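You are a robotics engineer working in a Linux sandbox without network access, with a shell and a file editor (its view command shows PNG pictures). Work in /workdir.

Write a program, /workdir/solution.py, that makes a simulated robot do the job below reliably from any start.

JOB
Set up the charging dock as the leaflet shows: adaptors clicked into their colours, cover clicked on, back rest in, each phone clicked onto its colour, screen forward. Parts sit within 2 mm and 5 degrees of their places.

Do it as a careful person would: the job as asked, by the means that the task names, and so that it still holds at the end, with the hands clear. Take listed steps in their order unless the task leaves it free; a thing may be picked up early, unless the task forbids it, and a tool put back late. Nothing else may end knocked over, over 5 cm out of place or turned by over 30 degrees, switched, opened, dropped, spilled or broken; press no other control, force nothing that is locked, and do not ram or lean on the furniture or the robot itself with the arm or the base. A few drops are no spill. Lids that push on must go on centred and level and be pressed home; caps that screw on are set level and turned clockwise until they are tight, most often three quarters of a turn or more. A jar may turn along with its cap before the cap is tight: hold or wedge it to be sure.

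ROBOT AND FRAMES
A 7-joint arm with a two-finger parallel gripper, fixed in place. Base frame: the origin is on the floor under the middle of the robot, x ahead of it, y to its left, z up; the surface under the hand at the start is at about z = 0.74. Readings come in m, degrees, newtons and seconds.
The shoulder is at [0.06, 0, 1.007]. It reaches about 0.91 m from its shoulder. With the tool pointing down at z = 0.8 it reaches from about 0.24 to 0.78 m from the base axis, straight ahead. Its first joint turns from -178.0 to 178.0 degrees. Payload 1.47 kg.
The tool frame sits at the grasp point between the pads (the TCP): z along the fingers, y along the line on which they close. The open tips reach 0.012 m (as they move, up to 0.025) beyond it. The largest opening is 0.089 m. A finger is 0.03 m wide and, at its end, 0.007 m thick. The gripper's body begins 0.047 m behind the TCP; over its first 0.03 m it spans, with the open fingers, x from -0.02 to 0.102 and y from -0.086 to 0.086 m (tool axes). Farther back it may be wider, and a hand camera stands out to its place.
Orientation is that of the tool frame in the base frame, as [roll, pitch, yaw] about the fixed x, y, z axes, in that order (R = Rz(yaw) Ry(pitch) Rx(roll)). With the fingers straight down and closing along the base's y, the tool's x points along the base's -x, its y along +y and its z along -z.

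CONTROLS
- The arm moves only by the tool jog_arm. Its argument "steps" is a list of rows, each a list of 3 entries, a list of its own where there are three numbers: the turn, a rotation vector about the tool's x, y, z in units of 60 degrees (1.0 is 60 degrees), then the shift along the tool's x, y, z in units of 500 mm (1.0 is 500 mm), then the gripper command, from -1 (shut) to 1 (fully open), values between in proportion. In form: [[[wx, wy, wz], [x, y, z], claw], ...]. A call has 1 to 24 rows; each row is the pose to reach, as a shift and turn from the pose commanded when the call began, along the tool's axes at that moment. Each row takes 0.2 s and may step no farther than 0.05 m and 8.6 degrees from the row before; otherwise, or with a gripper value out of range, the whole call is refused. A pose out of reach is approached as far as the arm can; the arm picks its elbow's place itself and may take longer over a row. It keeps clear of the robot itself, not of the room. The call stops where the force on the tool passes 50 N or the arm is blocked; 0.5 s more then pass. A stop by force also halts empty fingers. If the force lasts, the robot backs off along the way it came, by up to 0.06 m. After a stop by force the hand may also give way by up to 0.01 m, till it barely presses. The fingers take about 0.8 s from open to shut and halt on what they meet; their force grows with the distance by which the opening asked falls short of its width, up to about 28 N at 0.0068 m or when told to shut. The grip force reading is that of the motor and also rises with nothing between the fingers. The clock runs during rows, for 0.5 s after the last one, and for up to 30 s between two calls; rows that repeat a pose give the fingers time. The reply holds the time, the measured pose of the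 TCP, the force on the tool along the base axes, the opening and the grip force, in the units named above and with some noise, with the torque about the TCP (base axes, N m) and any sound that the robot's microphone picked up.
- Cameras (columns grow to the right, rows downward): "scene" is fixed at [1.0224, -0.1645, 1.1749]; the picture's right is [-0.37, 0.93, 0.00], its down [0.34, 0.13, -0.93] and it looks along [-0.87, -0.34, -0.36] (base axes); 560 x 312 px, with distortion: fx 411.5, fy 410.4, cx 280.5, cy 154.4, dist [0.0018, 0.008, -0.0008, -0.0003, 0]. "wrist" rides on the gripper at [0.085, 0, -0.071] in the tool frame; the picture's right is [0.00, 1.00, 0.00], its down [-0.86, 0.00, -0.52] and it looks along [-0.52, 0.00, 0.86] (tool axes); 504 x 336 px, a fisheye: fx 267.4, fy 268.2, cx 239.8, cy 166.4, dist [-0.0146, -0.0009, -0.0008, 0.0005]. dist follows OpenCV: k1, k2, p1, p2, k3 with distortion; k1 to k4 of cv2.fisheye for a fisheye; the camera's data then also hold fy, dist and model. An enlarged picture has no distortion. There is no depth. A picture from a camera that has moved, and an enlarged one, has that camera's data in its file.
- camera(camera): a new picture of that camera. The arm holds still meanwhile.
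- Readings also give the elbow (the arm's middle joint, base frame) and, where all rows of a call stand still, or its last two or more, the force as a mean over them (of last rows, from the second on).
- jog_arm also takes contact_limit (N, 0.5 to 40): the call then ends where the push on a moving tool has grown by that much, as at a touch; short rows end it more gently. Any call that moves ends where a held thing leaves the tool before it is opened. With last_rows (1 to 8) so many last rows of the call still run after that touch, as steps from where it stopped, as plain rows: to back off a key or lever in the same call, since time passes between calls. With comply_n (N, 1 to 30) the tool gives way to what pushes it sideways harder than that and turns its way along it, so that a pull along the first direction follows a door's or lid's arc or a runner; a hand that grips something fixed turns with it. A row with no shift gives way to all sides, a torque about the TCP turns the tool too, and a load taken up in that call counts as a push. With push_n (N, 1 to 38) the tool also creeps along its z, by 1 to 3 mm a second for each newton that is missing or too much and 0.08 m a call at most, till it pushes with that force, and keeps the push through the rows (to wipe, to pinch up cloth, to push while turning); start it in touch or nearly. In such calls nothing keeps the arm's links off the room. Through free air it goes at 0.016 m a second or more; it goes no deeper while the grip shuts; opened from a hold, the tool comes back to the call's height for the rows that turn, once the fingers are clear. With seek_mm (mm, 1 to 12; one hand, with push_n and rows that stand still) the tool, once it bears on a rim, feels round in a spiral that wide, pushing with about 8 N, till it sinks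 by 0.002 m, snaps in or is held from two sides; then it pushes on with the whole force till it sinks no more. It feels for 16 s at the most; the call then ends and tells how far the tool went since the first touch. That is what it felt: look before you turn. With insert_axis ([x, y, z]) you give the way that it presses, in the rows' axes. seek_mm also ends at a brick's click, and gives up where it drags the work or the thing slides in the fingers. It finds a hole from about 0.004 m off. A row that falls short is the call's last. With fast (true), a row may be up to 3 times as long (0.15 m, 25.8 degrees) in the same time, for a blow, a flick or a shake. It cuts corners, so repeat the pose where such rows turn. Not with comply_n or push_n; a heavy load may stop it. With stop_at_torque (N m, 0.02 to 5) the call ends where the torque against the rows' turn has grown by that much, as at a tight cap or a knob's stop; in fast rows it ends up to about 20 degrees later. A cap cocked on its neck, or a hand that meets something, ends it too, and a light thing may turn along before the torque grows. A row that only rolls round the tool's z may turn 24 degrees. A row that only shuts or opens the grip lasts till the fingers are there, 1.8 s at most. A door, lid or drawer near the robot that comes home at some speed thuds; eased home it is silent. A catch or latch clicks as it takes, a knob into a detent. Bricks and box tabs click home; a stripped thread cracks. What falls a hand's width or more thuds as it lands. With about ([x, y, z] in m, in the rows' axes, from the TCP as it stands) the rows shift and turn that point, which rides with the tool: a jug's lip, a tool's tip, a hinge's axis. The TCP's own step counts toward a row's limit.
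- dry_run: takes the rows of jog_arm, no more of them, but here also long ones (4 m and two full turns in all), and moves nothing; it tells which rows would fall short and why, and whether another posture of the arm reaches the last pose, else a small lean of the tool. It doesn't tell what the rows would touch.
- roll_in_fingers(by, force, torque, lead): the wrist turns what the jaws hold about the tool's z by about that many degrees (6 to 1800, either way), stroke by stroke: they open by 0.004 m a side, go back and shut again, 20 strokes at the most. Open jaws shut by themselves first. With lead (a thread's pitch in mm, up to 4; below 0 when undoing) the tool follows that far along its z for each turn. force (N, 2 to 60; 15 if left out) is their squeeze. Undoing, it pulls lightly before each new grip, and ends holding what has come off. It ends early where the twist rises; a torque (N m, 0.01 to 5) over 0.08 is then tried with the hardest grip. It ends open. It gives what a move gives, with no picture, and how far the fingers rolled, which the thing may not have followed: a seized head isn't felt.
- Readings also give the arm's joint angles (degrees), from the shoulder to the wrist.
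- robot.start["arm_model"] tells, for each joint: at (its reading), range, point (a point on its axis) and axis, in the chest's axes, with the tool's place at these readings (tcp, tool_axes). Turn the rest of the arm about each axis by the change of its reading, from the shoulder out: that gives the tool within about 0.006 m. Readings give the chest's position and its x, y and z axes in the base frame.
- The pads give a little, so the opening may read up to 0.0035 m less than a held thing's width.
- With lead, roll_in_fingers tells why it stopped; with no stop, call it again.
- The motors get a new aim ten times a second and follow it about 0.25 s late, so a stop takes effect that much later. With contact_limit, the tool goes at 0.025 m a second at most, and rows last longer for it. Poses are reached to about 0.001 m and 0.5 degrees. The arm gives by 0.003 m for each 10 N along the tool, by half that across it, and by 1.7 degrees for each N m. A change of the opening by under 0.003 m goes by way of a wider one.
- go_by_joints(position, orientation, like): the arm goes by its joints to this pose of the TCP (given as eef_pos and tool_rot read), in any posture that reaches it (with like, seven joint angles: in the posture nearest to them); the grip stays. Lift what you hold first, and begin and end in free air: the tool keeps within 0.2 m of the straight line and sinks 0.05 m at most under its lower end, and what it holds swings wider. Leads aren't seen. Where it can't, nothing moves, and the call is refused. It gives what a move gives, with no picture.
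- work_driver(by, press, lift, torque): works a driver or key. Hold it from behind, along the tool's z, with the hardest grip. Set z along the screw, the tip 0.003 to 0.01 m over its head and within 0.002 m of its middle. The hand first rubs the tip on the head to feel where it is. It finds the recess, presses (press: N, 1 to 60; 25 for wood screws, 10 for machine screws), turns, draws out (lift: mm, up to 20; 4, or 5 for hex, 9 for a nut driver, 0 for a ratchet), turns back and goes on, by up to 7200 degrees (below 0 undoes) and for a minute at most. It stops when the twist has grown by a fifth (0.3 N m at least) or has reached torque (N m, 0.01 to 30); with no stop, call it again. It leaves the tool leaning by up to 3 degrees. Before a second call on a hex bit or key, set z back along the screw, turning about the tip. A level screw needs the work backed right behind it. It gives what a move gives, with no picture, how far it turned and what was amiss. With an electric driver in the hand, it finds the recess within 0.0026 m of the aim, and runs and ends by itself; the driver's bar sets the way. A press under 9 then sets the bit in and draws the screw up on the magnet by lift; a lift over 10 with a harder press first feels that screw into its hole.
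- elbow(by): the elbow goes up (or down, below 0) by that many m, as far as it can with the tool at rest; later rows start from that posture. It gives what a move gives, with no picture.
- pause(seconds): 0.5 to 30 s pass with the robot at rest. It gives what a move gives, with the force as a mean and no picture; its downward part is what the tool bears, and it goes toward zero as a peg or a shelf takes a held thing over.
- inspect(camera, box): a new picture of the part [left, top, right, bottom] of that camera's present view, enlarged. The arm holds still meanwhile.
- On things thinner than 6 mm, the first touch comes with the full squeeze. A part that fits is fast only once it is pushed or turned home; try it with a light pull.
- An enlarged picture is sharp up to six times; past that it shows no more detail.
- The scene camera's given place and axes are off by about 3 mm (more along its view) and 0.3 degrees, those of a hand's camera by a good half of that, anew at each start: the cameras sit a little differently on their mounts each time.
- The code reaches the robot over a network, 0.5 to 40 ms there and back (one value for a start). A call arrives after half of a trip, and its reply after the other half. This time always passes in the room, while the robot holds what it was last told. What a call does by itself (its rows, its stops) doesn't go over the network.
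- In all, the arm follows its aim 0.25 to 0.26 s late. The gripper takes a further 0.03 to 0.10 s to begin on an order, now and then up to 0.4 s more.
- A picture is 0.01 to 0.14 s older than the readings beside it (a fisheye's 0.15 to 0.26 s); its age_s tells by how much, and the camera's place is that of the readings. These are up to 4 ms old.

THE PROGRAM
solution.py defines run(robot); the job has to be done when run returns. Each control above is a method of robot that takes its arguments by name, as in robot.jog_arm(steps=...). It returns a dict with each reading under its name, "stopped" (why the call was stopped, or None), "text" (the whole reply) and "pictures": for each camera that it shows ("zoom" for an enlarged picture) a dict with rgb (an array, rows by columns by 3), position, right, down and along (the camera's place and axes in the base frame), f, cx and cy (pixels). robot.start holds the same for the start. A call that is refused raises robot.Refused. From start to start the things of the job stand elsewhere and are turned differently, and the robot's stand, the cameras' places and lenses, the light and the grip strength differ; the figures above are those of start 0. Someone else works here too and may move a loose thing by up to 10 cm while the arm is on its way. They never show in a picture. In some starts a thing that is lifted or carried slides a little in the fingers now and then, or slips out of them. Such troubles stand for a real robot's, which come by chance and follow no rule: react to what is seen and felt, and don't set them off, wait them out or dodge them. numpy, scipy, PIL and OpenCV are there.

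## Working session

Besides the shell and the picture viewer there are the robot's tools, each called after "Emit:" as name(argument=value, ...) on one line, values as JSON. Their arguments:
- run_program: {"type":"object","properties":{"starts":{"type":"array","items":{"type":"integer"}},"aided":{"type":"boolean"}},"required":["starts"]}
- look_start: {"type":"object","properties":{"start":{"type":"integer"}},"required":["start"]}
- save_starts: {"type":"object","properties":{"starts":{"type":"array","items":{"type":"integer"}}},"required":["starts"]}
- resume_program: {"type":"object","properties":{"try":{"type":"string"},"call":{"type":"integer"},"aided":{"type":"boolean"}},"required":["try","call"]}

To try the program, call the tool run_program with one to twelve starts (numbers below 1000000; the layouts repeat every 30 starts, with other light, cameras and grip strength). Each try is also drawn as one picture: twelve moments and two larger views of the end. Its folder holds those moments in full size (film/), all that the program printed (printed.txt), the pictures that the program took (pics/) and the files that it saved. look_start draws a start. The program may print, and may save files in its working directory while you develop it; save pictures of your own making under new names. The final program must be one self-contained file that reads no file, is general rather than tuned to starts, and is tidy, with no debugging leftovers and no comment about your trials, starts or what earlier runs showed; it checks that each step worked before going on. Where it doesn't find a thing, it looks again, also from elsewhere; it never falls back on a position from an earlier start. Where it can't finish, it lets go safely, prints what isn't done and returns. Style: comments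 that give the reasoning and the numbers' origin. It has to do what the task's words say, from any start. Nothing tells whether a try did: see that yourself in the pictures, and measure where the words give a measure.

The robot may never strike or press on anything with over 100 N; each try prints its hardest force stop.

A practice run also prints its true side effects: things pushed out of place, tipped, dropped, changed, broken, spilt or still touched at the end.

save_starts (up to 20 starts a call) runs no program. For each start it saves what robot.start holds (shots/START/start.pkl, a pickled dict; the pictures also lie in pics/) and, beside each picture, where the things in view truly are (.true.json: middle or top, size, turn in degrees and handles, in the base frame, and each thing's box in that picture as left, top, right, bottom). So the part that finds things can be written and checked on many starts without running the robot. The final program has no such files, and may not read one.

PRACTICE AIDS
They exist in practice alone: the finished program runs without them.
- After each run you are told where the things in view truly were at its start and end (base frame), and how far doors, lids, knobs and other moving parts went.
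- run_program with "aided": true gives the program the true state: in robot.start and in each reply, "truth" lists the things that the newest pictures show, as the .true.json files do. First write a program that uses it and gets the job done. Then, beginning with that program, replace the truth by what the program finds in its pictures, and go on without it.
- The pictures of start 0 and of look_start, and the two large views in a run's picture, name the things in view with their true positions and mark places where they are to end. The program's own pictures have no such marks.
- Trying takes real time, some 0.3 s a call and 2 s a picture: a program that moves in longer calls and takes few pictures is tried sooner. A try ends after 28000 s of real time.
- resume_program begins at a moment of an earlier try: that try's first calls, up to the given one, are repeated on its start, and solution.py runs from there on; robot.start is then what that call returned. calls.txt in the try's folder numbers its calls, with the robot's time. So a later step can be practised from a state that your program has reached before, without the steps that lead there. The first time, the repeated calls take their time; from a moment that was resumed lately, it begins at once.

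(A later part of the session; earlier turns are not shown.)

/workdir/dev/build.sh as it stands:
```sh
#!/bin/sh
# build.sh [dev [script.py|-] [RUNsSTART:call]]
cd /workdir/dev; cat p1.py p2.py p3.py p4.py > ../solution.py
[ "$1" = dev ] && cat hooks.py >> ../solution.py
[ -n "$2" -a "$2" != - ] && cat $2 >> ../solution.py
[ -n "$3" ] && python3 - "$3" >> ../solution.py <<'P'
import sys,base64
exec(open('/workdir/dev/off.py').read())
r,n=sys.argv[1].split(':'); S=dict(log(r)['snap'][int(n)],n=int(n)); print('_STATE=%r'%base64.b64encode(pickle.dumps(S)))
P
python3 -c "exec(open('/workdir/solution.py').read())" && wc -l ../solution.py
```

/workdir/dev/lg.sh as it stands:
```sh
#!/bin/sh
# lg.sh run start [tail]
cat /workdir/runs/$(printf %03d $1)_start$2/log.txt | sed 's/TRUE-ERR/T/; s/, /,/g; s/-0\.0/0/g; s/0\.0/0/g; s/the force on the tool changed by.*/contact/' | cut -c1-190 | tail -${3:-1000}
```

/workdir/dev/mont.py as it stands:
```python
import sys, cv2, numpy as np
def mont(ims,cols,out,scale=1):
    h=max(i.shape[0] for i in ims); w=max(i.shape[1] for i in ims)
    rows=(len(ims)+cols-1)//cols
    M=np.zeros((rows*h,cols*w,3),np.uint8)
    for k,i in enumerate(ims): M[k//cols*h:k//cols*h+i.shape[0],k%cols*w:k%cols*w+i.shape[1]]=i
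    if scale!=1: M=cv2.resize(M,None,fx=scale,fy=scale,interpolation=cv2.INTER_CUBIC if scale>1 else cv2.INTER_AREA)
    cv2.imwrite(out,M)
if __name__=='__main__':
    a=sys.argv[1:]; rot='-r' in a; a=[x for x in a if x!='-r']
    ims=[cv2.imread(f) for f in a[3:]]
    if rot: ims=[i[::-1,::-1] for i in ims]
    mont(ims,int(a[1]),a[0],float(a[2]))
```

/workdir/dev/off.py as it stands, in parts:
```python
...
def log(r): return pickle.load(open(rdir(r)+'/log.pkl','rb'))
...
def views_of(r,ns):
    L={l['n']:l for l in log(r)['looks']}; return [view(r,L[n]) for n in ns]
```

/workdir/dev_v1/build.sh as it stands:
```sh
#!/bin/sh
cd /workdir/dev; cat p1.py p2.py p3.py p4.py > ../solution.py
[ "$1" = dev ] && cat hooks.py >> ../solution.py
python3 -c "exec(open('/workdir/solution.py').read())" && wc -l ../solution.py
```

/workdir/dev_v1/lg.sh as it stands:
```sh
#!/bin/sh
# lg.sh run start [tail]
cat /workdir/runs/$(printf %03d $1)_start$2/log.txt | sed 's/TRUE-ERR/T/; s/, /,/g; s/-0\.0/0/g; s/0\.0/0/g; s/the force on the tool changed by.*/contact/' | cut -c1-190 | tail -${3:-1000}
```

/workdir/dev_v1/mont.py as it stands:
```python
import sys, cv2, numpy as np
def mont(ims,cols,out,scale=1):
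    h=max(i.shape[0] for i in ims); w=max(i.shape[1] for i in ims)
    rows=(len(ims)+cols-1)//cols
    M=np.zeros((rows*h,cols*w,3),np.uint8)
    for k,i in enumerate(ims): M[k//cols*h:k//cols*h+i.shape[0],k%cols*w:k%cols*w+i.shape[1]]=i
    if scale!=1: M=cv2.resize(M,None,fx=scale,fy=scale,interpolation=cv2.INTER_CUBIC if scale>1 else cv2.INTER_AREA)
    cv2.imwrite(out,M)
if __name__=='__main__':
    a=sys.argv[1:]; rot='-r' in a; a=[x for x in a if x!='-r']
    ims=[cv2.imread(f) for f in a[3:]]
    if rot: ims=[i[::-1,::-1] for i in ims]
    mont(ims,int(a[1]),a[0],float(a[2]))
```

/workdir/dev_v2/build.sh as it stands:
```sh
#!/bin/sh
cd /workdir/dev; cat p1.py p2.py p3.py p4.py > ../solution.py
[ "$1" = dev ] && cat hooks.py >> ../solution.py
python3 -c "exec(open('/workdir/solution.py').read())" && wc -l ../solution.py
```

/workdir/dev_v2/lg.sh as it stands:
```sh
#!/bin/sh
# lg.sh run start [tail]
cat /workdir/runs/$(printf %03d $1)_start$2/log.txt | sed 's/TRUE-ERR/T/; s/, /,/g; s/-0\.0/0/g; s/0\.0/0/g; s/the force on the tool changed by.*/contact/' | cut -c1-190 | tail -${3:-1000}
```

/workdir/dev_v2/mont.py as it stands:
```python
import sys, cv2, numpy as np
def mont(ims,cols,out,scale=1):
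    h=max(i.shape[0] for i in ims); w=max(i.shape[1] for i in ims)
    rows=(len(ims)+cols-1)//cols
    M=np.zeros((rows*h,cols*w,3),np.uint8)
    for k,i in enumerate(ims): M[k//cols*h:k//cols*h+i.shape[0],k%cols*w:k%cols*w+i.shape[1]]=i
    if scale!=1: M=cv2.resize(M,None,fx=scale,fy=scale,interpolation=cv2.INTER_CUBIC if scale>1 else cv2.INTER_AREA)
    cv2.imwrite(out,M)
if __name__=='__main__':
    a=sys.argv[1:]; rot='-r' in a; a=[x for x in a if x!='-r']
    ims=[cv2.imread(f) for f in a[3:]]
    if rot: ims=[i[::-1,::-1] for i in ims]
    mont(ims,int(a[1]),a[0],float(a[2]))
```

```bash
cd /workdir && sed -n 300,680p dev/p4.py
```

```text
    def plan_grip(self, part, pose):
        """The plainest grip from above that suits both the pose and the part's seat, or None.
        Far places need the wrist leant toward the robot."""
        width, hover = 2 * part.half[1], part.half[2] + part.above - part.tips + 18
        choices = itertools.product((0, 180), (0, 10, 20, 25, 30, 35), part.grips)
        for flip, lean, along in sorted(choices, key=lambda c: c[0] / 20 + c[1] + abs(c[2]) / 2):
            # A leant finger is moved over so that its low corner still lies on the part.
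            tips = part.tips + FINGER_HALF_WIDTH * np.sin(np.radians(lean))
            grip = Grip(turn(z=flip) @ shift(along - lean / 5, 0, tips) @ turn(z=180) @ DOWN
                        @ turn(y=lean) @ shift(z=-tip_reach(width)), width, width + 16, hover)
            tools = [raised(end @ grip.tool, rise) for end in (pose, self.dock @ part.seat)
                     for rise in np.linspace(0, part.lift, 4)]
            if tilt(pose) < 30 and self.feasible(part, grip, tools):
                return grip
        return None

    def usable(self, part, grip, pose):
        """Whether a part at this pose can be taken or let go by the grip."""
        tool = pose @ grip.tool
        return (tilt(tool) > 115 and self.feasible(part, grip, [backed(tool, by) for by in (0, 15, 35)])
                and self.clear([raised(backed(tool, 35), by) for by in range(0, 120, 15)], 2.5, grip.opening, part))

    def any_grips(self, part, pose, righting=False):
        """The usable grips of a part that lies anyhow, the firmest first; with righting, only
        those that can also hold it upright. The table allows leans from -38 (the camera is then
        low) to 60."""
        centre, half = part.bounds(np.eye(4))
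        grips = []
        for axis, side in itertools.product(range(3), (1, -1)):
            closing, width = side * np.eye(3)[axis], 2 * half[axis]
            down = pose[2, axis] * np.eye(3)[axis] - pose[2, :3]
            if norm(down) < 0.68 or width > FULL_OPENING - 16:
                continue
            # End to end, an adaptor is held by its plug and its tongue, which are thinner.
            frame, face = (centre.copy(), part.half * 0.6) if axis == 2 else (np.eye(4), part.half)
            frame[:3, :3] = np.column_stack([np.cross(closing, down) / norm(down), closing, down / norm(down)])
            for along, lean, aside, depth in itertools.product(
                    (0, 0.4, -0.4), (0, 15, -15, 30, -30, 52, 60), (0, 7, -7, 12.5, -12.5), (8, 5, 3, 1.5, -2.5)):
                tips = shift(*along * face * frame[:3, 0]) @ frame @ turn(y=lean) @ shift(aside, 0, depth)
                bearing = np.all(np.abs(placed(tips, PAD) - frame[:3, 3]) < face, axis=1).mean()
                for room in (16, 7) if bearing > 0.03 and (tilt(tips) > 115 or not righting) else ():
                    grips.append((min(bearing, 0.3) * room * (1 - abs(along)) - abs(lean) / 1e3,
                                  Grip(tips @ shift(z=-tip_reach(width)), width, width + room, 35)))
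        return [grip for _, grip in sorted(grips, key=lambda rated: -rated[0]) if self.usable(part, grip, pose)]

    def spots(self, part, stances):
        """Poses in these stances, as seen from the shoulder, where the board or the table before
        it has room for the part and the fingers; the nearest first."""
        poses, (_, board, *others) = [], self.obstacles(part)
        for x, y in itertools.product(range(-220, 221, 55), (-250, -190, -120, -85, -20, 45)):
            beside = y < BOARD[0][1]
            point = placed(self.board, (x, y, -DOCK_HEIGHT - BOARD_THICKNESS * beside))
            for stance in stances:
                pose = shift(*point) @ turn(z=heading(point - self.arm.shoulder)) @ stance
                pose = raised(pose, point[2] - part.corners(pose)[:, 2].min())
                at, half = part.bounds(pose)
                if all(gaps(at[None], half[None], other)[0] > 22 for other in others + [board] * beside):
                    poses.append(pose)
        return sorted(poses, key=lambda pose: norm((pose - part.pose)[:2, 3]))

    def plan_move(self, part, grips, goals):
        return next((replace(grip, goal=goal) for grip in grips for goal in goals
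                     if self.usable(part, grip, goal)), None)

    def plan_detour(self, part):
        """A grip that takes an awkwardly lying part to a free spot: upright if the hand can turn
        it that far, else laid so that the next grip can. The hand leans furthest across the
        arm's plane and well away from the shoulder. The cover is let go on one edge instead, and
        settles by itself."""
        quarters = [turn(z=yaw) for yaw in (0, 180, 90, -90)]
        grips = self.any_grips(part, part.pose)
        upright = [goal for goal in self.spots(part, quarters)[:48] if self.plan_grip(part, goal)]
        grip = self.plan_move(part, grips, upright)
        if grip or not grips:
            return grip
        if part is self.cover:
            aslant = [yaw @ turn(x=roll) for yaw in quarters for roll in (45, -45)]
            return self.plan_move(part, grips, self.spots(part, aslant)[:80])
        lying = max((turn(x=-90) @ face for face in quarters), key=lambda stance: stance[2] @ part.pose[2])
        for goal in self.spots(part, [turn(z=yaw) @ lying for yaw in (-15, 195, 5, 175)]):
            grip = norm((goal[:3, 3] - self.arm.shoulder)[:2]) > 430 and self.plan_move(part, grips, [goal])
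            if grip and self.plan_move(part, self.any_grips(part, goal, righting=True), upright):
                return grip
        return None

    def pushes(self, part):
        """The free pushes for a part, those that leave it the most room first. It runs straightest
        when pushed square to a side. A long part would spin if pushed otherwise, and a leaning one
        would topple if pushed far across."""
        at, half = part.bounds(raised(part.pose, 2))
        bottom = part.corners(part.pose)[:, 2].min()
        others = [thing for thing in self.obstacles(part) if thing[0][2, 3] + thing[1][2] > bottom + 2]
        if half.max() > 50:
            choices = [(90, 27), (270, 27), *itertools.product((0, 180), (45, 27))]
        else:
            choices = itertools.product(np.arange(0, 360, 22.5), (45, 27))
        rated = []
        for angle, length in choices:
            push = placed(turn(z=heading(at[:, np.argmax(half)]) + angle), (length, 0, 0))
            swept = np.array([shift(*share * push) @ at for share in np.linspace(0, 1, 5)])
            room = np.min([gaps(swept, np.tile(half, (5, 1)), other) for other in others], axis=0)
            if room.min() > min(room[0], 1) - 1:
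                rated.append((min(room[-1], 25) + length / 9 - 8 * abs(np.sin(np.radians(2 * angle))), push))
        return [push for _, push in sorted(rated, key=lambda entry: -entry[0])]

    def beside(self, part, way):
        """Poses of the shut fingers just behind a part that is to be pushed this way."""
        corners = part.corners(part.pose)
        heights = np.arange(corners[:, 2].min() + 2.5, corners[:, 2].max() - 5, 4)
        for height, swing, aside, yaw in itertools.product(heights, (0, 15, 30), (0, 8, -8), (90, -90, 0, 180)):
            foot = shift(*corners[:, :2].mean(axis=0), height)
            pivot = foot @ turn(z=heading(foot[:3, 3] - self.arm.shoulder))
            tool = foot @ turn(z=heading(way)) @ shift(y=aside) @ turn(z=yaw) @ DOWN @ shift(z=-tip_reach(0))
            tool = raised(pivot @ turn(y=-swing) @ inv(pivot) @ tool, FINGER_HALF_WIDTH * np.sin(np.radians(swing)))
            starts = (shift(*-(np.ptp(corners @ way) / 2 + back) * way) @ tool for back in range(4, 26, 2))
            yield from itertools.islice((start for start in starts if self.clear([start], 1.5, 0)), 1)

    def hooked(self, part, way):
        """Poses of the shut fingers with one corner in a window of the level cover, which can so
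        be drawn off a wall. Leant by 20 degrees along the way, the corner sinks in by 2.3 mm."""
        windows = WINDOWS if part is self.cover and tilt(part.pose) < 15 else []
        for window, lean, yaw in itertools.product(windows, (25, -25), (90, -90)):
            tool = turn(z=heading(way)) @ turn(y=20) @ turn(z=yaw) @ DOWN @ turn(y=lean)
            tips = placed(tool, list(itertools.product((-15, 15), (-7.5, 7.5), [tip_reach(0)])))
            yield shift(*placed(part.pose, window.centre - [0, 0, 2.5]) + 2 * way - tips[tips[:, 2].argmin()]) @ tool

    def plan_shove(self, part):
        """A pose of the shut fingers at a part, and their push from there."""
        for push in self.pushes(part):
            way = push / norm(push)
            for start in itertools.chain(self.beside(part, way), self.hooked(part, way)):
                tools = [raised(start, 30), *(shift(*share * push) @ start for share in np.linspace(0, 1, 5))]
                if self.arm.reaches(tools) and self.clear(tools, 0.8, 0, part):
                    return start, push
        raise Setback("it can be neither gripped nor pushed")

    def grasp(self, part, grip):
        """Shuts the fingers on a part. If it is bound for its seat, it is first measured once
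        more from just above."""
        arm = self.arm
        arm.open_to(grip.opening)
        self.travel(backed(self.where(part) @ grip.tool, grip.hover))
        pose = self.where(part)
        if not part.fitted and grip.goal is None:
            self.lose(part)
            pose = part.pose = self.measure(part, pose, (5, 3, 1.5, 0.7))
            if pose is None:
                raise Setback("it is not where it was")

        tool = pose @ grip.tool
        arm.glide(backed(tool, grip.hover - 10))
        if not arm.creep(tool, 10 * upward(tool), (0, 0, tip_reach(grip.width))):
            self.lose(part)
            raise Setback("the fingers met something")
        arm.open_to(0)
        # The pads have centred and squared it; what is left of the arm's error stays in the hold.
        self.held, self.grip = part, grip
        self.hold = inv(moved(grip.tool, offset(tool, arm.tool) * [1, 0, 1, 0, 1, 0]))
        self.check_hold()

    def holding(self):
        """The opening tells whether the part is still there; soft pads may read 3.5 mm less."""
        if self.held and not -min(3.5, self.grip.width / 2) < self.arm.opening - self.grip.width < 1.5:
            self.lose(self.held)
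            self.arm.open_to(self.grip.opening)
        return self.held is not None

    def check_hold(self):
        if not self.holding():
            raise Setback("it is not between the fingers")

    def measure_hold(self):
        """Looks whether the part has slid in the fingers. The camera sees it poorly there, so
        only clear changes count."""
        part, pose = self.held, self.where(self.held)
        view = self.arm.look(part.corners(pose))
        self.check_hold()
        fits = [fit([view], part.shapes, raised(pose, -slide), [1, 0.2, 1.5, 0.2, 1, 0.2], (2, 1, 0.6))
                for slide in np.arange(0, part.half[2] - part.tips, 3)]
        seen, share = max(fits, key=lambda result: result[1])
        if share > max(0.55, fits[0][1] + 0.1):
            change = offset(pose, seen)
        else:
            change = offset(pose, fits[0][0]) * (fits[0][1] > 0.55)
        self.hold = moved(self.hold, change * (np.abs(change) > [1.8, np.inf, 2.8, np.inf, 1.5, np.inf]))

    def push_home(self, unloaded, found=False):
        """Lowers the held part in small steps that give way to side forces; tells whether it went
        home. Unless the seat is known to be found, the whole push is used only well inside it."""
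        arm, part = self.arm, self.held
        seat_z = (self.dock @ part.seat)[2, 3]
        for _ in range(25):
            self.check_hold()
            load, height = arm.force - unloaded, self.where(part)[2, 3] - seat_z
            home = arm.sound == "snap" if part.latches else height < part.entry / 2
            inside = found or height < part.entry - 2
            if home:
                enough = LIGHT_PUSH if part.latches else 3.0
            else:
                enough = part.push if inside else LIGHT_PUSH
            if load[2] > enough or height < -6:
                break
            # The arm gives by 0.15 mm for each newton across it; the readings are good to 1 N.
            arm.nudge((*0.3 * (load[:2] - np.clip(load[:2], -1, 1)), -2.5))
        # The push is eased to 4 N, so that the hand does not spring down as it lets go. A pull,
        # though, would undo the click.
        arm.nudge((0, 0, 0.45 * (load[2] - 4)))
        return home

    def insert(self, part):
        arm = self.arm
        self.travel(self.dock @ shift(*part.stage) @ part.seat @ inv(self.hold))
        self.measure_hold()
        if not self.measure_dock():
            self.find_dock()
            raise Setback("the dock was not where it had been")

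        # A later attempt lines up higher, in case the part hangs lower than it was seen to.
        part.attempts += 1
        height = part.entry + (3 if part.attempts == 1 else 3 + SLIDE)
        goal = self.dock @ part.seat @ inv(self.hold)
        foot = placed(self.hold, (0, 0, -part.half[2] - part.below))
        # A phone comes from the front, so as not to brush the back rest.
        forward = -self.dock[:3, 1] * (part in self.phones)
        if not arm.creep(shift(*0.3 * forward) @ raised(goal, height), 4 * forward + (0, 0, 10), foot):
            raise Setback("it met something over its seat")
        arm.nudge((0, 0, 0))
        unloaded, arm.sound = arm.force, None
        arm.glide(raised(arm.tool, -height - 1), 2, contact_limit=3)
        if self.push_home(unloaded):
            return
        # Missing the seat once may be chance; if it happens again, the hand feels for it.
        if part.attempts > 1:
            arm.jog([arm.tool] * 2, push_n=LIGHT_PUSH + 1, seek_mm=3, insert_axis=(-arm.tool[2, :3]).tolist())
            arm.glide(shift(*placed(arm.tool, foot) - placed(goal, foot)) @ goal, 2)
            if self.push_home(unloaded, found=True):
                return
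        raise Setback("it did not go home")

    def let_go(self):
        arm, part = self.arm, self.held
        part.pose, self.held = self.where(part), None
        arm.open_to(self.grip.opening)
        arm.glide(backed(arm.tool, self.grip.hover))

    def set_down(self, pose, height):
        """Brings the held part to that height over a pose, lowers it till it stands, lets go."""
        tool = pose @ inv(self.hold)
        self.travel(raised(tool, height))
        self.arm.glide(raised(tool, -3), 2, contact_limit=2)
        self.check_hold()
        self.let_go()

    def fetch(self, part):
        if part.pose is None and part.last is not None:
            self.locate(part)
        self.survey([part])
        if part.pose is None:
            raise Setback("it is not to be seen")
        grip = self.plan_grip(part, part.pose) or self.plan_detour(part)
        if grip is None:
            self.shove(part)
            raise Setback("there was no free grip")
        self.grasp(part, grip)

    def shove(self, part):
        """Pushes a part that offers no grip toward more room, with the shut fingers. They leave
        upward, so that a leaning part falls where it is."""
        arm, (start, push) = self.arm, self.plan_shove(part)
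        arm.open_to(0)
        self.travel(raised(start, 30))
        self.lose(part)
        arm.creep(start, (0, 0, 10), (0, 0, tip_reach(0)))
        arm.glide(shift(*push) @ arm.tool, 3, contact_limit=6)
        arm.glide(shift(*-0.1 * push) @ raised(arm.tool, 15), 5)

    def install(self, part):
        self.arm.rest()
        if not self.holding():
            self.fetch(part)
        if self.grip.goal is not None:
            self.set_down(self.grip.goal, 20)
            self.lose(part)
            raise Setback("it first had to be set right")
        self.insert(part)
        part.fitted, part.grip = True, self.grip
        self.let_go()

    def mend(self, kind):
        """A pop tells that a latch has let go, but not which. The parts of this kind are pushed
        home again, the last one first, until one snaps."""
        for part in reversed(self.parts):
            if self.arm.sound == "pop" and part.fitted and part.kind == kind:
                self.grasp(part, part.grip)
                self.arm.nudge((0, 0, 0))
                self.push_home(self.arm.force)
                self.let_go()
        if self.arm.sound == "pop":
            raise Setback("a latch has let go")

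    def lean_of_rest(self):
        """How far the back rest's top stands behind its place. Seen from just behind its plane,
        its white rear edge shows against the dark cover."""
        rest = self.back_rest
        rear = Mark((0, 0, rest.half[2]), rest.half[:2], 5, "white", "+y")
        self.aim(placed(self.dock @ rest.seat, (0, 4, rest.half[2])), 220, 180, 25)
        if not self.measure_dock():
            self.find_dock()
            raise Setback("the dock was not where it had been")
        seat = self.dock @ rest.seat
        view = self.arm.look(placed(seat, rear.points))
        pixels = find_edges(view, [rear], seat @ shift(y=2), 3.2, self.bodies(rest))[1]
        pixels = pixels[np.isfinite(pixels[:, 0])]
        if len(pixels) < 15:
            raise Setback("it is not to be seen")
        return np.median(placed(inv(seat), view.on_level(pixels, seat[2, 3] + rest.half[2]))[:, 1]) - rest.half[1]

    def set_rest_upright(self):
        """The back rest is loose in its slot. Brushed by a phone, it tips back by 3 degrees and
        stays so, with its middle 2 mm off. The shut fingers then bring its top forward from
        behind, till it falls upright by itself."""
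        arm, rest = self.arm, self.back_rest
        if self.lean_of_rest() < 2.3:
            return
        arm.open_to(0)
        # The finger's edge comes between two phones, 6 mm under the top. The hand leans back as
        # far as the arm's length allows, which keeps its knuckles off the phones.
        edge, back = (-FINGER_HALF_WIDTH, 0, tip_reach(0)), self.dock[:3, 1]
        tools = [self.dock @ rest.seat @ shift(x, rest.half[1], rest.half[2] - 6) @ turn(z=90) @ DOWN
                 @ turn(y=-lean) @ inv(shift(*edge)) for lean in (10, 6, 2) for x in (-39, 39)]
        tool = next((tool for tool in tools if self.route(shift(*12 * back) @ tool)), tools[-1])
        self.travel(shift(*12 * back) @ tool)
        arm.creep(shift(*1.3 * back) @ tool, 8 * back, edge)
        arm.glide(shift(*12 * back) @ tool)
        raise Setback("it leant back")

    def persist(self, name, step, *arguments):
        """Repeats a step until it works."""
        for attempt in range(TRIES):
            try:
                return step(*arguments)
            except Setback as setback:
                print(f"{name}, attempt {attempt + 1}: {setback}")
        raise Setback(f"{name}: no success in {TRIES} attempts")

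    def work(self):
        self.persist("dock", self.calibrate)
        self.persist("survey", self.survey, self.parts)
        for part in self.parts:
            self.persist(part.name, self.install, part)
            self.persist(part.name, self.mend, part.kind)
        self.persist(self.back_rest.name, self.set_rest_upright)
        self.persist("phones", self.mend, "phone")

    def withdraw(self):
        """Sets down what the hand holds where it came from, and lifts the hand clear."""
        if self.holding() and self.held.fitted:
            self.let_go()
        elif self.held:
            self.set_down(self.held.pose, self.held.lift)
        if self.dock is not None:
            self.arm.glide(self.arm.tool_at(self.clear_above(self.arm.here())))


def run(robot):
    job = Job(Arm(robot))
    try:
        job.work()
    except Setback as setback:
        print(f"Gave up. {setback}")
        print("Not fitted:", ", ".join(part.name for part in job.parts if not part.fitted) or "nothing")
    try:
        job.withdraw()
    except Setback as setback:
        print(f"The hand could not withdraw: {setback}")
```

```bash
cd /workdir && cat dev/hooks.py dev/off.py dev/reloc.py dev/script_cover.py dev/mkdrop.py dev/sh.sh dev/ed.py; sed -n 320,332p dev/p1.py
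```

```text
# ============================ development hooks (not in the final file)
import pickle, time, traceback, sys, base64, copy
np.set_printoptions(precision=1, suppress=True, linewidth=170, legacy='1.25')
_T={}; _LOG=[]; _J=[None]; _N=[0]; _t0=time.time(); _LOOKS=[]; _SNAP={}; _LOC=[]; _STATE=None; _SCRIPT=None; _FAKE={}
def _tt(name):
    for n,t in _T.items():
        if all(w in n for w in name.replace('dark cover','cover').split()) and not (name=='dock' and ('cover' in n or 'leaf' in n)): return t
def _tp(name):
    t=_tt(name)
    if t is None: return None,None
    P=shift(*np.multiply(t['centre'],1000.))@turn(z=t['yaw'])
    if 'adaptor' in name and t['tilt']<10: P=P@shift(z=3)
    if name=='dock': P=P@shift(z=12)
    return P,t['tilt']
def _vs(name,pose):
    P,tl=_tp(name)
    if P is None or pose is None: return ''
    if tl>10:
        c=placed(pose,(0,0,-3 if 'adaptor' in name else 0))
        return f'TRUE-ERR {(_J[0].board[:3,:3].T@(c-P[:3,3])).round(1).tolist()} tilt {tl} vs {tilt(pose):.0f}'
    return f'TRUE-ERR {offset(P,pose).round(1).tolist()} tilt {tl}'
def _loc(pose):
    b=_J[0].board
    return None if pose is None or b is None else offset(b,pose).round(1).tolist()
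def _snap():
    j=_J[0]
    if j is None: return
    a=j.arm
    return dict(mount=a.mount,claw=a.claw,lens={k:v for k,v in a.lens.items() if k!='rgb'},dock=j.dock,board=j.board,calibrated=j.calibrated,hold=j.hold,
        held=j.held and j.held.name,grip=j.grip and dict(j.grip.__dict__),
        parts={p.name:dict(fitted=p.fitted,pose=p.pose,home=p.home,last=p.last,attempts=p.attempts,grip=p.grip and dict(p.grip.__dict__)) for p in j.parts})
class _Robot:
    def __init__(s,r): s.r=r; s.start=dict(r.start); s.Refused=r.Refused; s.truth(r.start)
    def truth(s,rep):
        for t in rep.get('truth') or []: _T[t['name']]=t
    def __getattr__(s,n):
        f=getattr(s.r,n)
        def g(**k):
            _SNAP[_N[0]]=_snap()
            try: rep=f(**k)
            except s.Refused as e: _N[0]+=1; print(f'    [{_N[0]}] REFUSED',n,str(e)[:100]); raise
            _N[0]+=1; s.truth(rep)
            if k.get('camera')=='scene': _LOOKS.append(dict(n=_N[0],view={'fisheye':False},board=None,truth={}))
            ex=[l for l in rep['text'].split('\n') if l.startswith(('heard','stopped')) or 'out of reach' in l or 'seek' in l or 'left' in l]
            if n=='go_by_joints': print(f'    [{_N[0]}] untwist',_Robot.last['joint angles'] if hasattr(_Robot,'last') else '','->',rep['joint angles'])
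            if ex: print(f'    [{_N[0]}]',*[e[:110] for e in ex])
            if 'elbow' in rep: _Robot.last=rep
            if 'left the tool' in rep['text'] and _J[0].held:
                j=_J[0]; p=j.held; print('SLIP',p.name,'from',_loc(p.pose)[:2],'hand at',_loc(toolof(rep)@j.hold)[:3],'call',_N[0]); _peek(p)
            return rep
        return g
def _peek(p):
    if _T:
        _J[0].arm.call('camera',camera='scene'); print('   now at',_loc(_tp(p.name)[0]),_tp(p.name)[1])
_fit=fit
def fit(views,shapes,guess,spread,reaches,blockers=()):
    pose,share=_fit(views,shapes,guess,spread,reaches,blockers)
    name=next((p.name for p in _J[0].parts if p.shapes is shapes or p.shapes[0] is shapes[0]),'dock'); v=views[-1]
    who=sys._getframe(1).f_code.co_name
    if who=='<genexpr>': _LOC[-1]['fits'].append((pose,share)); return pose,share
    if who not in ('measure_hold','<listcomp>'): print(f'  [{_N[0]}] {who} {name} share {share:.2f} d',offset(guess,pose).round(1).tolist(),_vs(name,pose))
    meta={k:x for k,x in v.__dict__.items() if k!='rgb'}
    _LOG.append(dict(n=_N[0],who=who,name=name,view=meta,guess=guess,pose=pose,share=share,spread=spread,reaches=reaches,blockers=list(blockers),true=_tp(name),nshapes=len(shapes)))
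    return pose,share
_attitude=attitude
def attitude(part,sightings,centre,blockers):
    t0=time.process_time()
    _LOC.append(dict(n=_N[0],name=part.name,ns=[v.n for v,_ in sightings],outlines=[o for _,o in sightings],centre=centre,blockers=blockers,fits=[],true=_tt(part.name)))
    pose=_LOC[-1]['pose']=_attitude(part,sightings,centre,blockers)
    print(f'[{_N[0]}] LOCATED {part.name} views',_LOC[-1]['ns'],_loc(pose),'shares',sorted((round(float(f[1]),2) for f in _LOC[-1]['fits']),reverse=True)[:4],_vs(part.name,pose),f'{time.process_time()-t0:.0f}s')
    return pose
def _wrap(cls,n,after=None,before=None):
    f=getattr(cls,n)
    def g(s,*a,**k):
        if before: before(s,*a,**k)
        r=f(s,*a,**k)
        if after: after(s,r,*a,**k)
        return r
    setattr(cls,n,g)
_wrap(Job,'__init__',lambda s,r,*a:_J.__setitem__(0,s))
def _lk(s,v,*a): v.n=_N[0]; _V[0]=v; _LOOKS.append(dict(n=_N[0],view={k:x for k,x in v.__dict__.items() if k!='rgb'},board=_J[0].board,truth=dict(_T)))
_V=[None]; _wrap(Arm,'look',_lk)
_wrap(Job,'calibrate',lambda s,r:print(f'[{_N[0]}] calibrated',offset(inv(toolof0(s))@View(s.arm.lens).given,s.arm.mount).round(2).tolist(),_vs('dock',s.dock)))
def toolof0(s): return toolof(s.arm.robot.start)
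def toolof(st):
    T=shift(*np.multiply(st['eef_pos'],1000)); T[:3,:3]=Rotation.from_euler('xyz',st['tool_rot'],degrees=True).as_matrix(); return T
def _gr(s,p,g):
    t=s.where(p)@g.tool
    print(f'[{_N[0]}] PICK {p.name}',_loc(s.where(p)),'tips',placed(g.tool,(0,0,tip_reach(g.width))).round(0).tolist(),'w',g.width,g.opening,'polar',s.arm.polar(t).round(0).tolist(),*(('goal',_loc(g.goal),s.arm.polar(g.goal@g.tool).round(0).tolist()) if g.goal is not None else ()))
_wrap(Job,'grasp',before=_gr)
_wrap(Job,'insert',before=lambda s,p:print(f'[{_N[0]}] PLACE {p.name} w {s.arm.opening:.1f}'))
_wrap(Job,'set_down',before=lambda s,*a:print(f'[{_N[0]}] SETDOWN w {s.arm.opening:.1f}'))
def _ends(s,r,*a,**k):
    L=_Robot.last; p=s.arm.here()
    if abs(p[3]-s.arm.joints[6])>40 or abs(s.arm.joints[2])>30: print(f'    [{_N[0]}] posture',L['joint angles'],L['elbow'],p.round(0).tolist())
_wrap(Job,'travel',_ends)
def _nud(s,r,by):
    j=_J[0]
    if j.held: print(f'    [{_N[0]}] nudge',np.round(by,1).tolist(),'off',offset(j.dock@j.held.seat,j.where(j.held)).round(1).tolist(),'F',(j.dock[:3,:3].T@s.force).round(1).tolist())
_wrap(Arm,'nudge',_nud)
_wrap(Arm,'creep',lambda s,r,g,st,p:print(f'    [{_N[0]}] creep',r,(_J[0].dock[:3,:3].T@(placed(s.tool,p)-placed(g,p))).round(1).tolist(),offset(g,s.tool)[3:].round(1).tolist()))
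_H=[None]
def _mh(s,r):
    p=s.held; es=[e for e in _LOG if e['n']==_N[0]]; old=s.arm.tool@_H[0]; b=max(es,key=lambda e:e['share'])
    print(f'  [{_N[0]}] hold {p.name}',[int(100*e['share']) for e in es],'best',offset(old,b['pose']).round(1).tolist(),'used',offset(_H[0],s.hold).round(1).tolist(),_vs(p.name,s.where(p)))
    if norm(offset(_H[0],s.hold))>0.1: print('slide',p.name,offset(_H[0],s.hold).round(1).tolist(),_vs(p.name,s.where(p)))
_wrap(Job,'measure_hold',_mh,lambda s:_H.__setitem__(0,s.hold))
_wrap(Job,'lean_of_rest',lambda s,r:print(f'[{_N[0]}] lean {r:.1f}',_vs('back rest',s.dock@s.back_rest.seat)) or print(f'lean {r:.1f}'))
def _fs(s,r,ps):
    if ps:
        v=_V[0]
        print(f'[{_N[0]}] screens',[(round(float(np.median(strength(v.sample(v.project(placed(p.pose,[(x,-5.3,z) for x in (-16,0,16) for z in (0,12,24,36)]))),p.colour))),2),round(_loc(p.pose)[5])) for p in ps])
_wrap(Job,'find_screens',_fs)
_follow=Arm.follow
def _fake_follow(s,tools,**o):
    """_FAKE[name] = mm carried across before the fingers let it fall."""
    j=_J[0]; p=j.held
    if p and p.name in _FAKE and not o:
        far=[k for k,t in enumerate(tools) if norm((t@j.hold-p.pose)[:2,3])>_FAKE[p.name]]
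        if far:
            k=max(far[0]-1,0); del _FAKE[p.name]
            if k>1: _follow(s,tools[:k-1])
            rest=list(tools[max(k-1,0):k+3]); steps=np.round([offset(s.tool,t) for t in rest],4)
            s.note(s.call('jog_arm',steps=[[(d[3:]/60).tolist(),(d[:3]/500).tolist(),2*(j.grip.width+6)/89-1 if i else -1] for i,d in enumerate(steps)]))
            print('FAKE',p.name,'hand at',_loc(s.tool@j.hold)[:3],'call',_N[0]); s.jog([raised(s.tool,15)]); s.open_to(0); _peek(p); s.stopped=True
            return False
    return _follow(s,tools,**o)
Arm.follow=_fake_follow
def _resume(robot):
    S=pickle.loads(base64.b64decode(_STATE)); _N[0]=S['n']
    robot.start.update(robot.pause(seconds=0.5)); robot.start['chest position']=[0,0,1.007]
    robot.start['pictures']={'wrist':dict(S['lens'],rgb=np.zeros((336,504,3)))}
    j=Job(Arm(robot)); j.arm.mount,j.arm.claw=S['mount'],S['claw']
    j.dock,j.board,j.calibrated,j.hold=S['dock'],S['board'],S['calibrated'],S['hold']; j.grip=S['grip'] and Grip(**S['grip'])
    for p in j.parts:
        p.__dict__.update(S['parts'][p.name]); p.grip=p.grip and Grip(**p.grip)
        if p.name==S['held']: j.held=p
    return j
def _rest_of_job(j):
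    for p in j.parts:
        if not p.fitted: j.persist(p.name,j.install,p); j.persist(p.name,j.mend,p.kind)
    j.persist('rest',j.set_rest_upright); j.persist('phones',j.mend,'phone'); j.withdraw()
_run=run
def run(robot):
    out=sys.stdout; sys.stdout=open('log.txt','w',buffering=1); robot=_Robot(robot)
    try:
        if _STATE: (_SCRIPT or _rest_of_job)(_resume(robot))
        elif _SCRIPT:
            j=Job(Arm(robot)); j.persist('dock',j.calibrate); j.persist('survey',j.survey,j.parts); _SCRIPT(j)
        else: _run(robot)
    except Exception: traceback.print_exc(file=sys.stdout)
    finally:
        _SNAP[_N[0]]=_snap()
        pickle.dump(dict(fits=_LOG,looks=_LOOKS,snap=_SNAP,loc=_LOC),open('log.pkl','wb')); print('calls',_N[0],'real',round(time.time()-_t0))
        sys.stdout.close(); sys.stdout=out; print(*[l for l in open('log.txt') if l[0] not in ' [' or 'now at' in l][-12:],sep='')
import sys,pickle,glob,json,time; sys.path.insert(0,'/workdir/dev')
exec(''.join(open(f'/workdir/dev/p{i}.py').read() for i in (1,2,3,4)))
from mont import mont
np.set_printoptions(precision=2,suppress=True,linewidth=170,legacy='1.25')
def toolof(p,rot):
    T=shift(*np.multiply(p,1000)); T[:3,:3]=Rotation.from_euler('xyz',rot,degrees=True).as_matrix(); return T
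def overlay(v,shapes,pose,reach=0.5,blockers=(),k=1,tag=''):
    im=cv2.resize(v.rgb[...,::-1].astype(np.uint8),None,fx=k,fy=k,interpolation=cv2.INTER_CUBIC)
    e=find_edges(v,shapes,pose,reach,blockers)
    if len(e[0]):
      for u,m in zip(v.project(placed(pose,e[0])),misses(v,pose,e)):
        u=(u+.5)*k-.5; cv2.circle(im,(int(u[0]*16),int(u[1]*16)),14,(255,255,0) if abs(m)<1.2 else (255,0,255),-1,cv2.LINE_AA,4)
    cv2.putText(im,tag,(5,18),0,0.6,(0,255,255),2)
    return im
def rdir(r):
    r=str(r).split('s'); return glob.glob(f'/workdir/runs/{int(r[0]):03d}_start'+(r[1] if r[1:] else '*'))[0]
import functools
@functools.cache
def log(r): return pickle.load(open(rdir(r)+'/log.pkl','rb'))
def picfile(r,n):
    fs=sorted((x for x in glob.glob(rdir(r)+'/pics/*.png') if '/000_' not in x),key=lambda x:int(x.split('/')[-1].split('_')[0]))
    ns=[l['n'] for l in log(r)['looks']]; return fs[len(fs)-len(ns):][ns.index(int(n))]
def view(r,e):
    f=picfile(r,e['n'])
    v=View.__new__(View); v.__dict__.update(e['view']); v.rgb=cv2.imread(f)[...,::-1].astype(np.float32); return v
PARTS={p.name:p for p in [*map(adaptor,SOCKETS),cover(),back_rest(),*map(phone,SOCKETS)]}
def shapes_of(e): return PARTS[e['name']].shapes if e['name']!='dock' else (DOCK_LABELS+DOCK_PATCHES[6-e['nshapes']:])
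def tpose(T,name):
    for n,t in T.items():
        if all(w in n for w in name.split()) and not (name=='dock' and ('cover' in n or 'leaf' in n)):
            P=shift(*np.multiply(t['centre'],1000.))@turn(z=t['yaw'])
            return P@shift(z=3 if 'adaptor' in n else 12 if name=='dock' else 0)
class Fake(Arm):
    def __init__(s,st):
        s.note(st); s.shoulder=np.multiply(st['chest position'],1000)+[60,0,0]; s.lens=st['pictures']['wrist']; s.mount=inv(s.tool)@View(s.lens).given; s.legs=0
    def follow(s,tools,**o):
        for t in tools:
            st=offset(s.tool,t); assert norm(st[:3])<50 and norm(st[3:])<8.6,st
            s.tool=t; s.joints[6]=s.polar(t,s.joints[6])[3]
        s.legs+=1; s.near=min(getattr(s,'near',999),s.polar(s.tool)[0]); return True
    def untwist(s): pass
    def open_to(s,o): s.opening=o
def job(r,n):
    import copy
    S=copy.deepcopy(log(r)['snap'][n]); j=Job(Fake(pickle.load(open(f'/workdir/shots/{int(r.split("s")[1])%30}/start.pkl','rb')))); j.arm.mount=S['mount']
    j.dock,j.board,j.calibrated,j.hold=S['dock'],S['board'],S['calibrated'],S['hold']; j.grip=S['grip'] and Grip(**S['grip'])
    for p in j.parts:
        p.__dict__.update(S['parts'][p.name]); p.grip=p.grip and Grip(**p.grip)
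        if p.name==S['held']: j.held=p
    return j
def views_of(r,ns):
    L={l['n']:l for l in log(r)['looks']}; return [view(r,L[n]) for n in ns]
exec(open('/workdir/dev/off.py').read())
# reloc.py RUN [k ...]: re-runs attitude() on logged sightings, draws overlays
r=sys.argv[1]; E=log(r)['loc']; ks=[int(k) for k in sys.argv[2:]]; ims=[]
for k,e in enumerate(E):
    if ks and k not in ks: continue
    p=PARTS[e['name']]; vs=views_of(r,e['ns']); sc=[]; f0=fit
    def spy(*a):
        x=f0(*a); sc.append((x[0],x[1],sum(np.sum(np.abs(misses(v,x[0],find_edges(v,[*p.shapes,*p.telltales],x[0],1,e['blockers'])))<.6*v.per_mm(x[0])) for v in vs))); return x
    fit=spy; t=time.time(); pose=attitude(p,list(zip(vs,e['outlines'])),e['centre'],e['blockers']); fit=f0
    sc.sort(key=lambda s:-s[2]); B=[l['board'] for l in log(r)['looks']][-1]; T=e['true']
    c=placed(sc[0][0],(0,0,-3 if 'adaptor' in p.name else 0))
    print(k,e['name'],None if pose is None else offset(B,pose).round(1),[(int(s[2]),round(float(s[1]),2)) for s in sc[:4]],T and ((c-np.multiply(T['centre'],1000)).round(1),T['tilt'],round(tilt(sc[0][0]))),f'{time.time()-t:.0f}s')
    if ks:
        for v in vs: ims.append(overlay(v,[*p.shapes,*p.telltales],sc[0][0],.7,e['blockers']))
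if ims: mont(ims,4,'/workdir/dev/a.png',0.7)

_PLAN=[([-31.7, 1.0, -2.6, 107.3, 0.1, 71.7, 145.6], {})]
_DROP={}
_wrap(Job,'__init__',lambda s,r,a:_DROP.update(min(_PLAN,key=lambda e:norm(np.subtract(e[0],a.robot.start['joint angles'])))[1]))
_insert=Job.insert
def _drop_insert(j,p):
    if p.name not in _DROP: return _insert(j,p)
    at,by=_DROP.pop(p.name)
    j.travel(*(j.board@shift(*at)@shift(z=h)@turn(z=y)@turn(*by)@inv(j.hold) for h in (0,10,20) for y in (0,180,90,-90)))
    j.arm.open_to(j.grip.width+25); j.arm.glide(backed(j.arm.tool,40)); print('DROP',p.name,at,by,'call',_N[0]); _peek(p); j.lose(p)
    raise Setback('dropped')
Job.insert=_drop_insert
_wrap(Job,'plan_shove',lambda s,r,p:print(f'[{_N[0]}] SHOVE',_loc(p.pose),'from',_loc(r[0]),'by',(s.board[:3,:3].T@r[1]).round().tolist()))
def _SCRIPT(j):
    p=j.cover; j.lose(p) if p.pose is not None else 0
    for at in (None,(10,-53,12),(0,24,36),(0,-17,40),(0,40,36)):
        if at: _DROP[p.name]=(at,(0,0,0))
        def go():
            j.arm.rest()
            if not j.holding(): j.fetch(p)
            if j.grip.goal is not None: j.set_down(j.grip.goal,20); j.lose(p); raise Setback('set right')
            if p.name in _DROP: j.insert(p)
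        j.persist('cover',go); print('READY',_N[0])
TRIES=6
# mkdrop.py '{start:{name:(at,by)}}'  -> dev/script.py : whole job, with the named parts let fall at `at` (board frame)
import sys,pickle
plan=eval(sys.argv[1]); tab=[(pickle.load(open(f'/workdir/shots/{k%30}/start.pkl','rb'))['joint angles'],v) for k,v in plan.items()]
open('/workdir/dev/script.py','w').write(f'''
_PLAN={tab!r}
_DROP={{}}
_wrap(Job,'__init__',lambda s,r,a:_DROP.update(min(_PLAN,key=lambda e:norm(np.subtract(e[0],a.robot.start['joint angles'])))[1]))
_insert=Job.insert
def _drop_insert(j,p):
    if p.name not in _DROP: return _insert(j,p)
    at,by=_DROP.pop(p.name)
    j.travel(*(j.board@shift(*at)@shift(z=h)@turn(z=y)@turn(*by)@inv(j.hold) for h in (0,10,20) for y in (0,180,90,-90)))
    j.arm.open_to(j.grip.width+25); j.arm.glide(backed(j.arm.tool,40)); print('DROP',p.name,at,by,'call',_N[0]); _peek(p); j.lose(p)
    raise Setback('dropped')
Job.insert=_drop_insert
_wrap(Job,'plan_shove',lambda s,r,p:print(f'[{{_N[0]}}] SHOVE',_loc(p.pose),'from',_loc(r[0]),'by',(s.board[:3,:3].T@r[1]).round().tolist()))
''')
#!/bin/sh
sh /workdir/dev/lg.sh $1 $2 | grep -v "nudge\|measure_dock\|creep True\|untwist\|posture\|^ *File\|~~\|\^^\|stopped in row .*: contact" | sed 's/\.0\b//g' | cut -c1-175 | tail -${3:-70}
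def sub(f,a,b):
    s=open(f'/workdir/dev/{f}.py').read(); assert s.count(a)==1,(f,a,s.count(a)); open(f'/workdir/dev/{f}.py','w').write(s.replace(a,b))
def cut(f,a,b,new):
    s=open(f'/workdir/dev/{f}.py').read(); i=s.index(a); k=s.index(b,i) if b else len(s); open(f'/workdir/dev/{f}.py','w').write(s[:i]+new+s[k:])
    """Least squares with Cauchy weights on errors(x) (pixels, each uncertain by noise; nan is
    left out), with x held to 0 +- spread."""
    x, spread = np.array(start, float), np.array(spread, float)
    for _ in range(5):
        now = errors(x)
        use = np.isfinite(now)
        slopes = np.column_stack([(errors(x + 0.01 * e) - now)[use] / 0.01 for e in np.eye(len(x))])
        weighted = slopes.T / (1 + (now[use] / scale) ** 2) / noise ** 2
        x -= np.linalg.solve(weighted @ slopes + np.diag(spread ** -2),
                             weighted @ now[use] + x * spread ** -2)
    return x
```

```bash
cd /workdir && sh dev/build.sh dev && (OMP_NUM_THREADS=1 timeout 550 python3 dev/plan.py 2>&1 | tail -35)
```

```text
1620 ../solution.py
0 2s legs 161 r 349 rad:30 | bad:10 | wba:0f
1 2s legs 161 r 368 rad:20
2 2s legs 162 r 340 
3 2s legs 159 r 316 
4 2s legs 160 r 357 rad:20
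5 2s legs 161 r 341 
6 3s legs 163 r 367 rad:20 | wba:0f
7 2s legs 156 r 365 rad:10
8 3s legs 169 r 325 
9 2s legs 157 r 360 rad:20
10 2s legs 160 r 369 rad:20
11 2s legs 163 r 322 rad:30 | bad:10 | wba:0f
12 3s legs 160 r 379 rad:25 | bad:10 | wba:0f
13 2s legs 160 r 356 rad:20
14 2s legs 160 r 333 rad:10
15 2s legs 160 r 370 rad:20 | dco:0f
16 2s legs 159 r 352 rad:10
17 3s legs 161 r 339 rad:25 | bad:10 | wba:0f
18 2s legs 155 r 344 rad:10 | dco:10
19 3s legs 161 r 402 rad:25 | bad:10 | wba:0f
20 2s legs 159 r 357 rad:20
21 2s legs 159 r 359 rad:20
22 2s legs 158 r 377 rad:10
23 2s legs 160 r 339 
24 2s legs 162 r 369 rad:20
25 2s legs 158 r 364 rad:10 | dco:25
26 2s legs 161 r 360 rad:30 | bad:10 | wba:0f
27 2s legs 161 r 340 dco:0f
28 3s legs 166 r 306 rad:20
29 2s legs 160 r 358 rad:20
```

```bash
cd /workdir && sh dev/sh.sh 39 5 30 | grep -v "^  \["; python3 dev/reloc.py 39s5 6; nproc
```

```text
cover,attempt 4: it is not to be seen
cover,attempt 5: it is not to be seen
[872] LOCATED dark cover views [856,861,872] None shares [06,04,03,03]  4s
cover,attempt 6: it is not to be seen
Traceback (most recent call last):
<run_path>.Setback: cover: no success in 6 attempts
calls 912 real 736
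6 dark cover None [(28, 0.0), (28, 0.17), (25, 0.0), (25, 0.21)] (array([ 43.4, -33.3, 213.2]), 53, 1) 2s
2
```

View /workdir/dev/a.png

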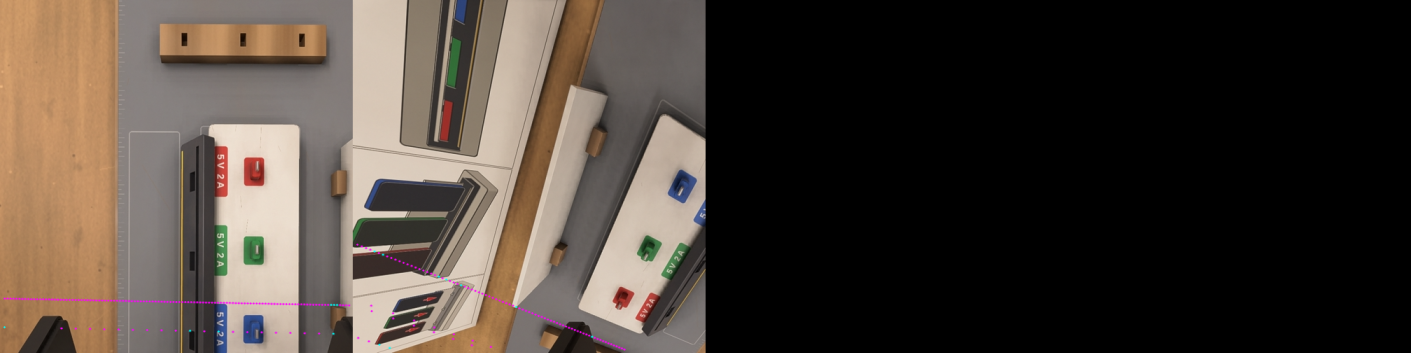

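```bash
cd /workdir && cat > dev/looks.py <<'E'
exec(open('/workdir/dev/off.py').read())
r=sys.argv[1]; a,b=int(sys.argv[2]),int(sys.argv[3])
ns=[l['n'] for l in log(r)['looks'] if a<=l['n']<=b]; ims=[]
for n,v in zip(ns,views_of(r,ns)):
    im=v.rgb[...,::-1].astype(np.uint8).copy(); cv2.putText(im,str(n),(5,22),0,0.8,(0,255,255),2); ims.append(im)
mont(ims,int(sys.argv[4]) if sys.argv[4:] else 4,'/workdir/dev/b.png',float(sys.argv[5]) if sys.argv[5:] else 0.7); print(ns)
E
python3 dev/looks.py 39s5 622 646
```

```text
[623, 628, 629, 633, 638, 643, 644]
```

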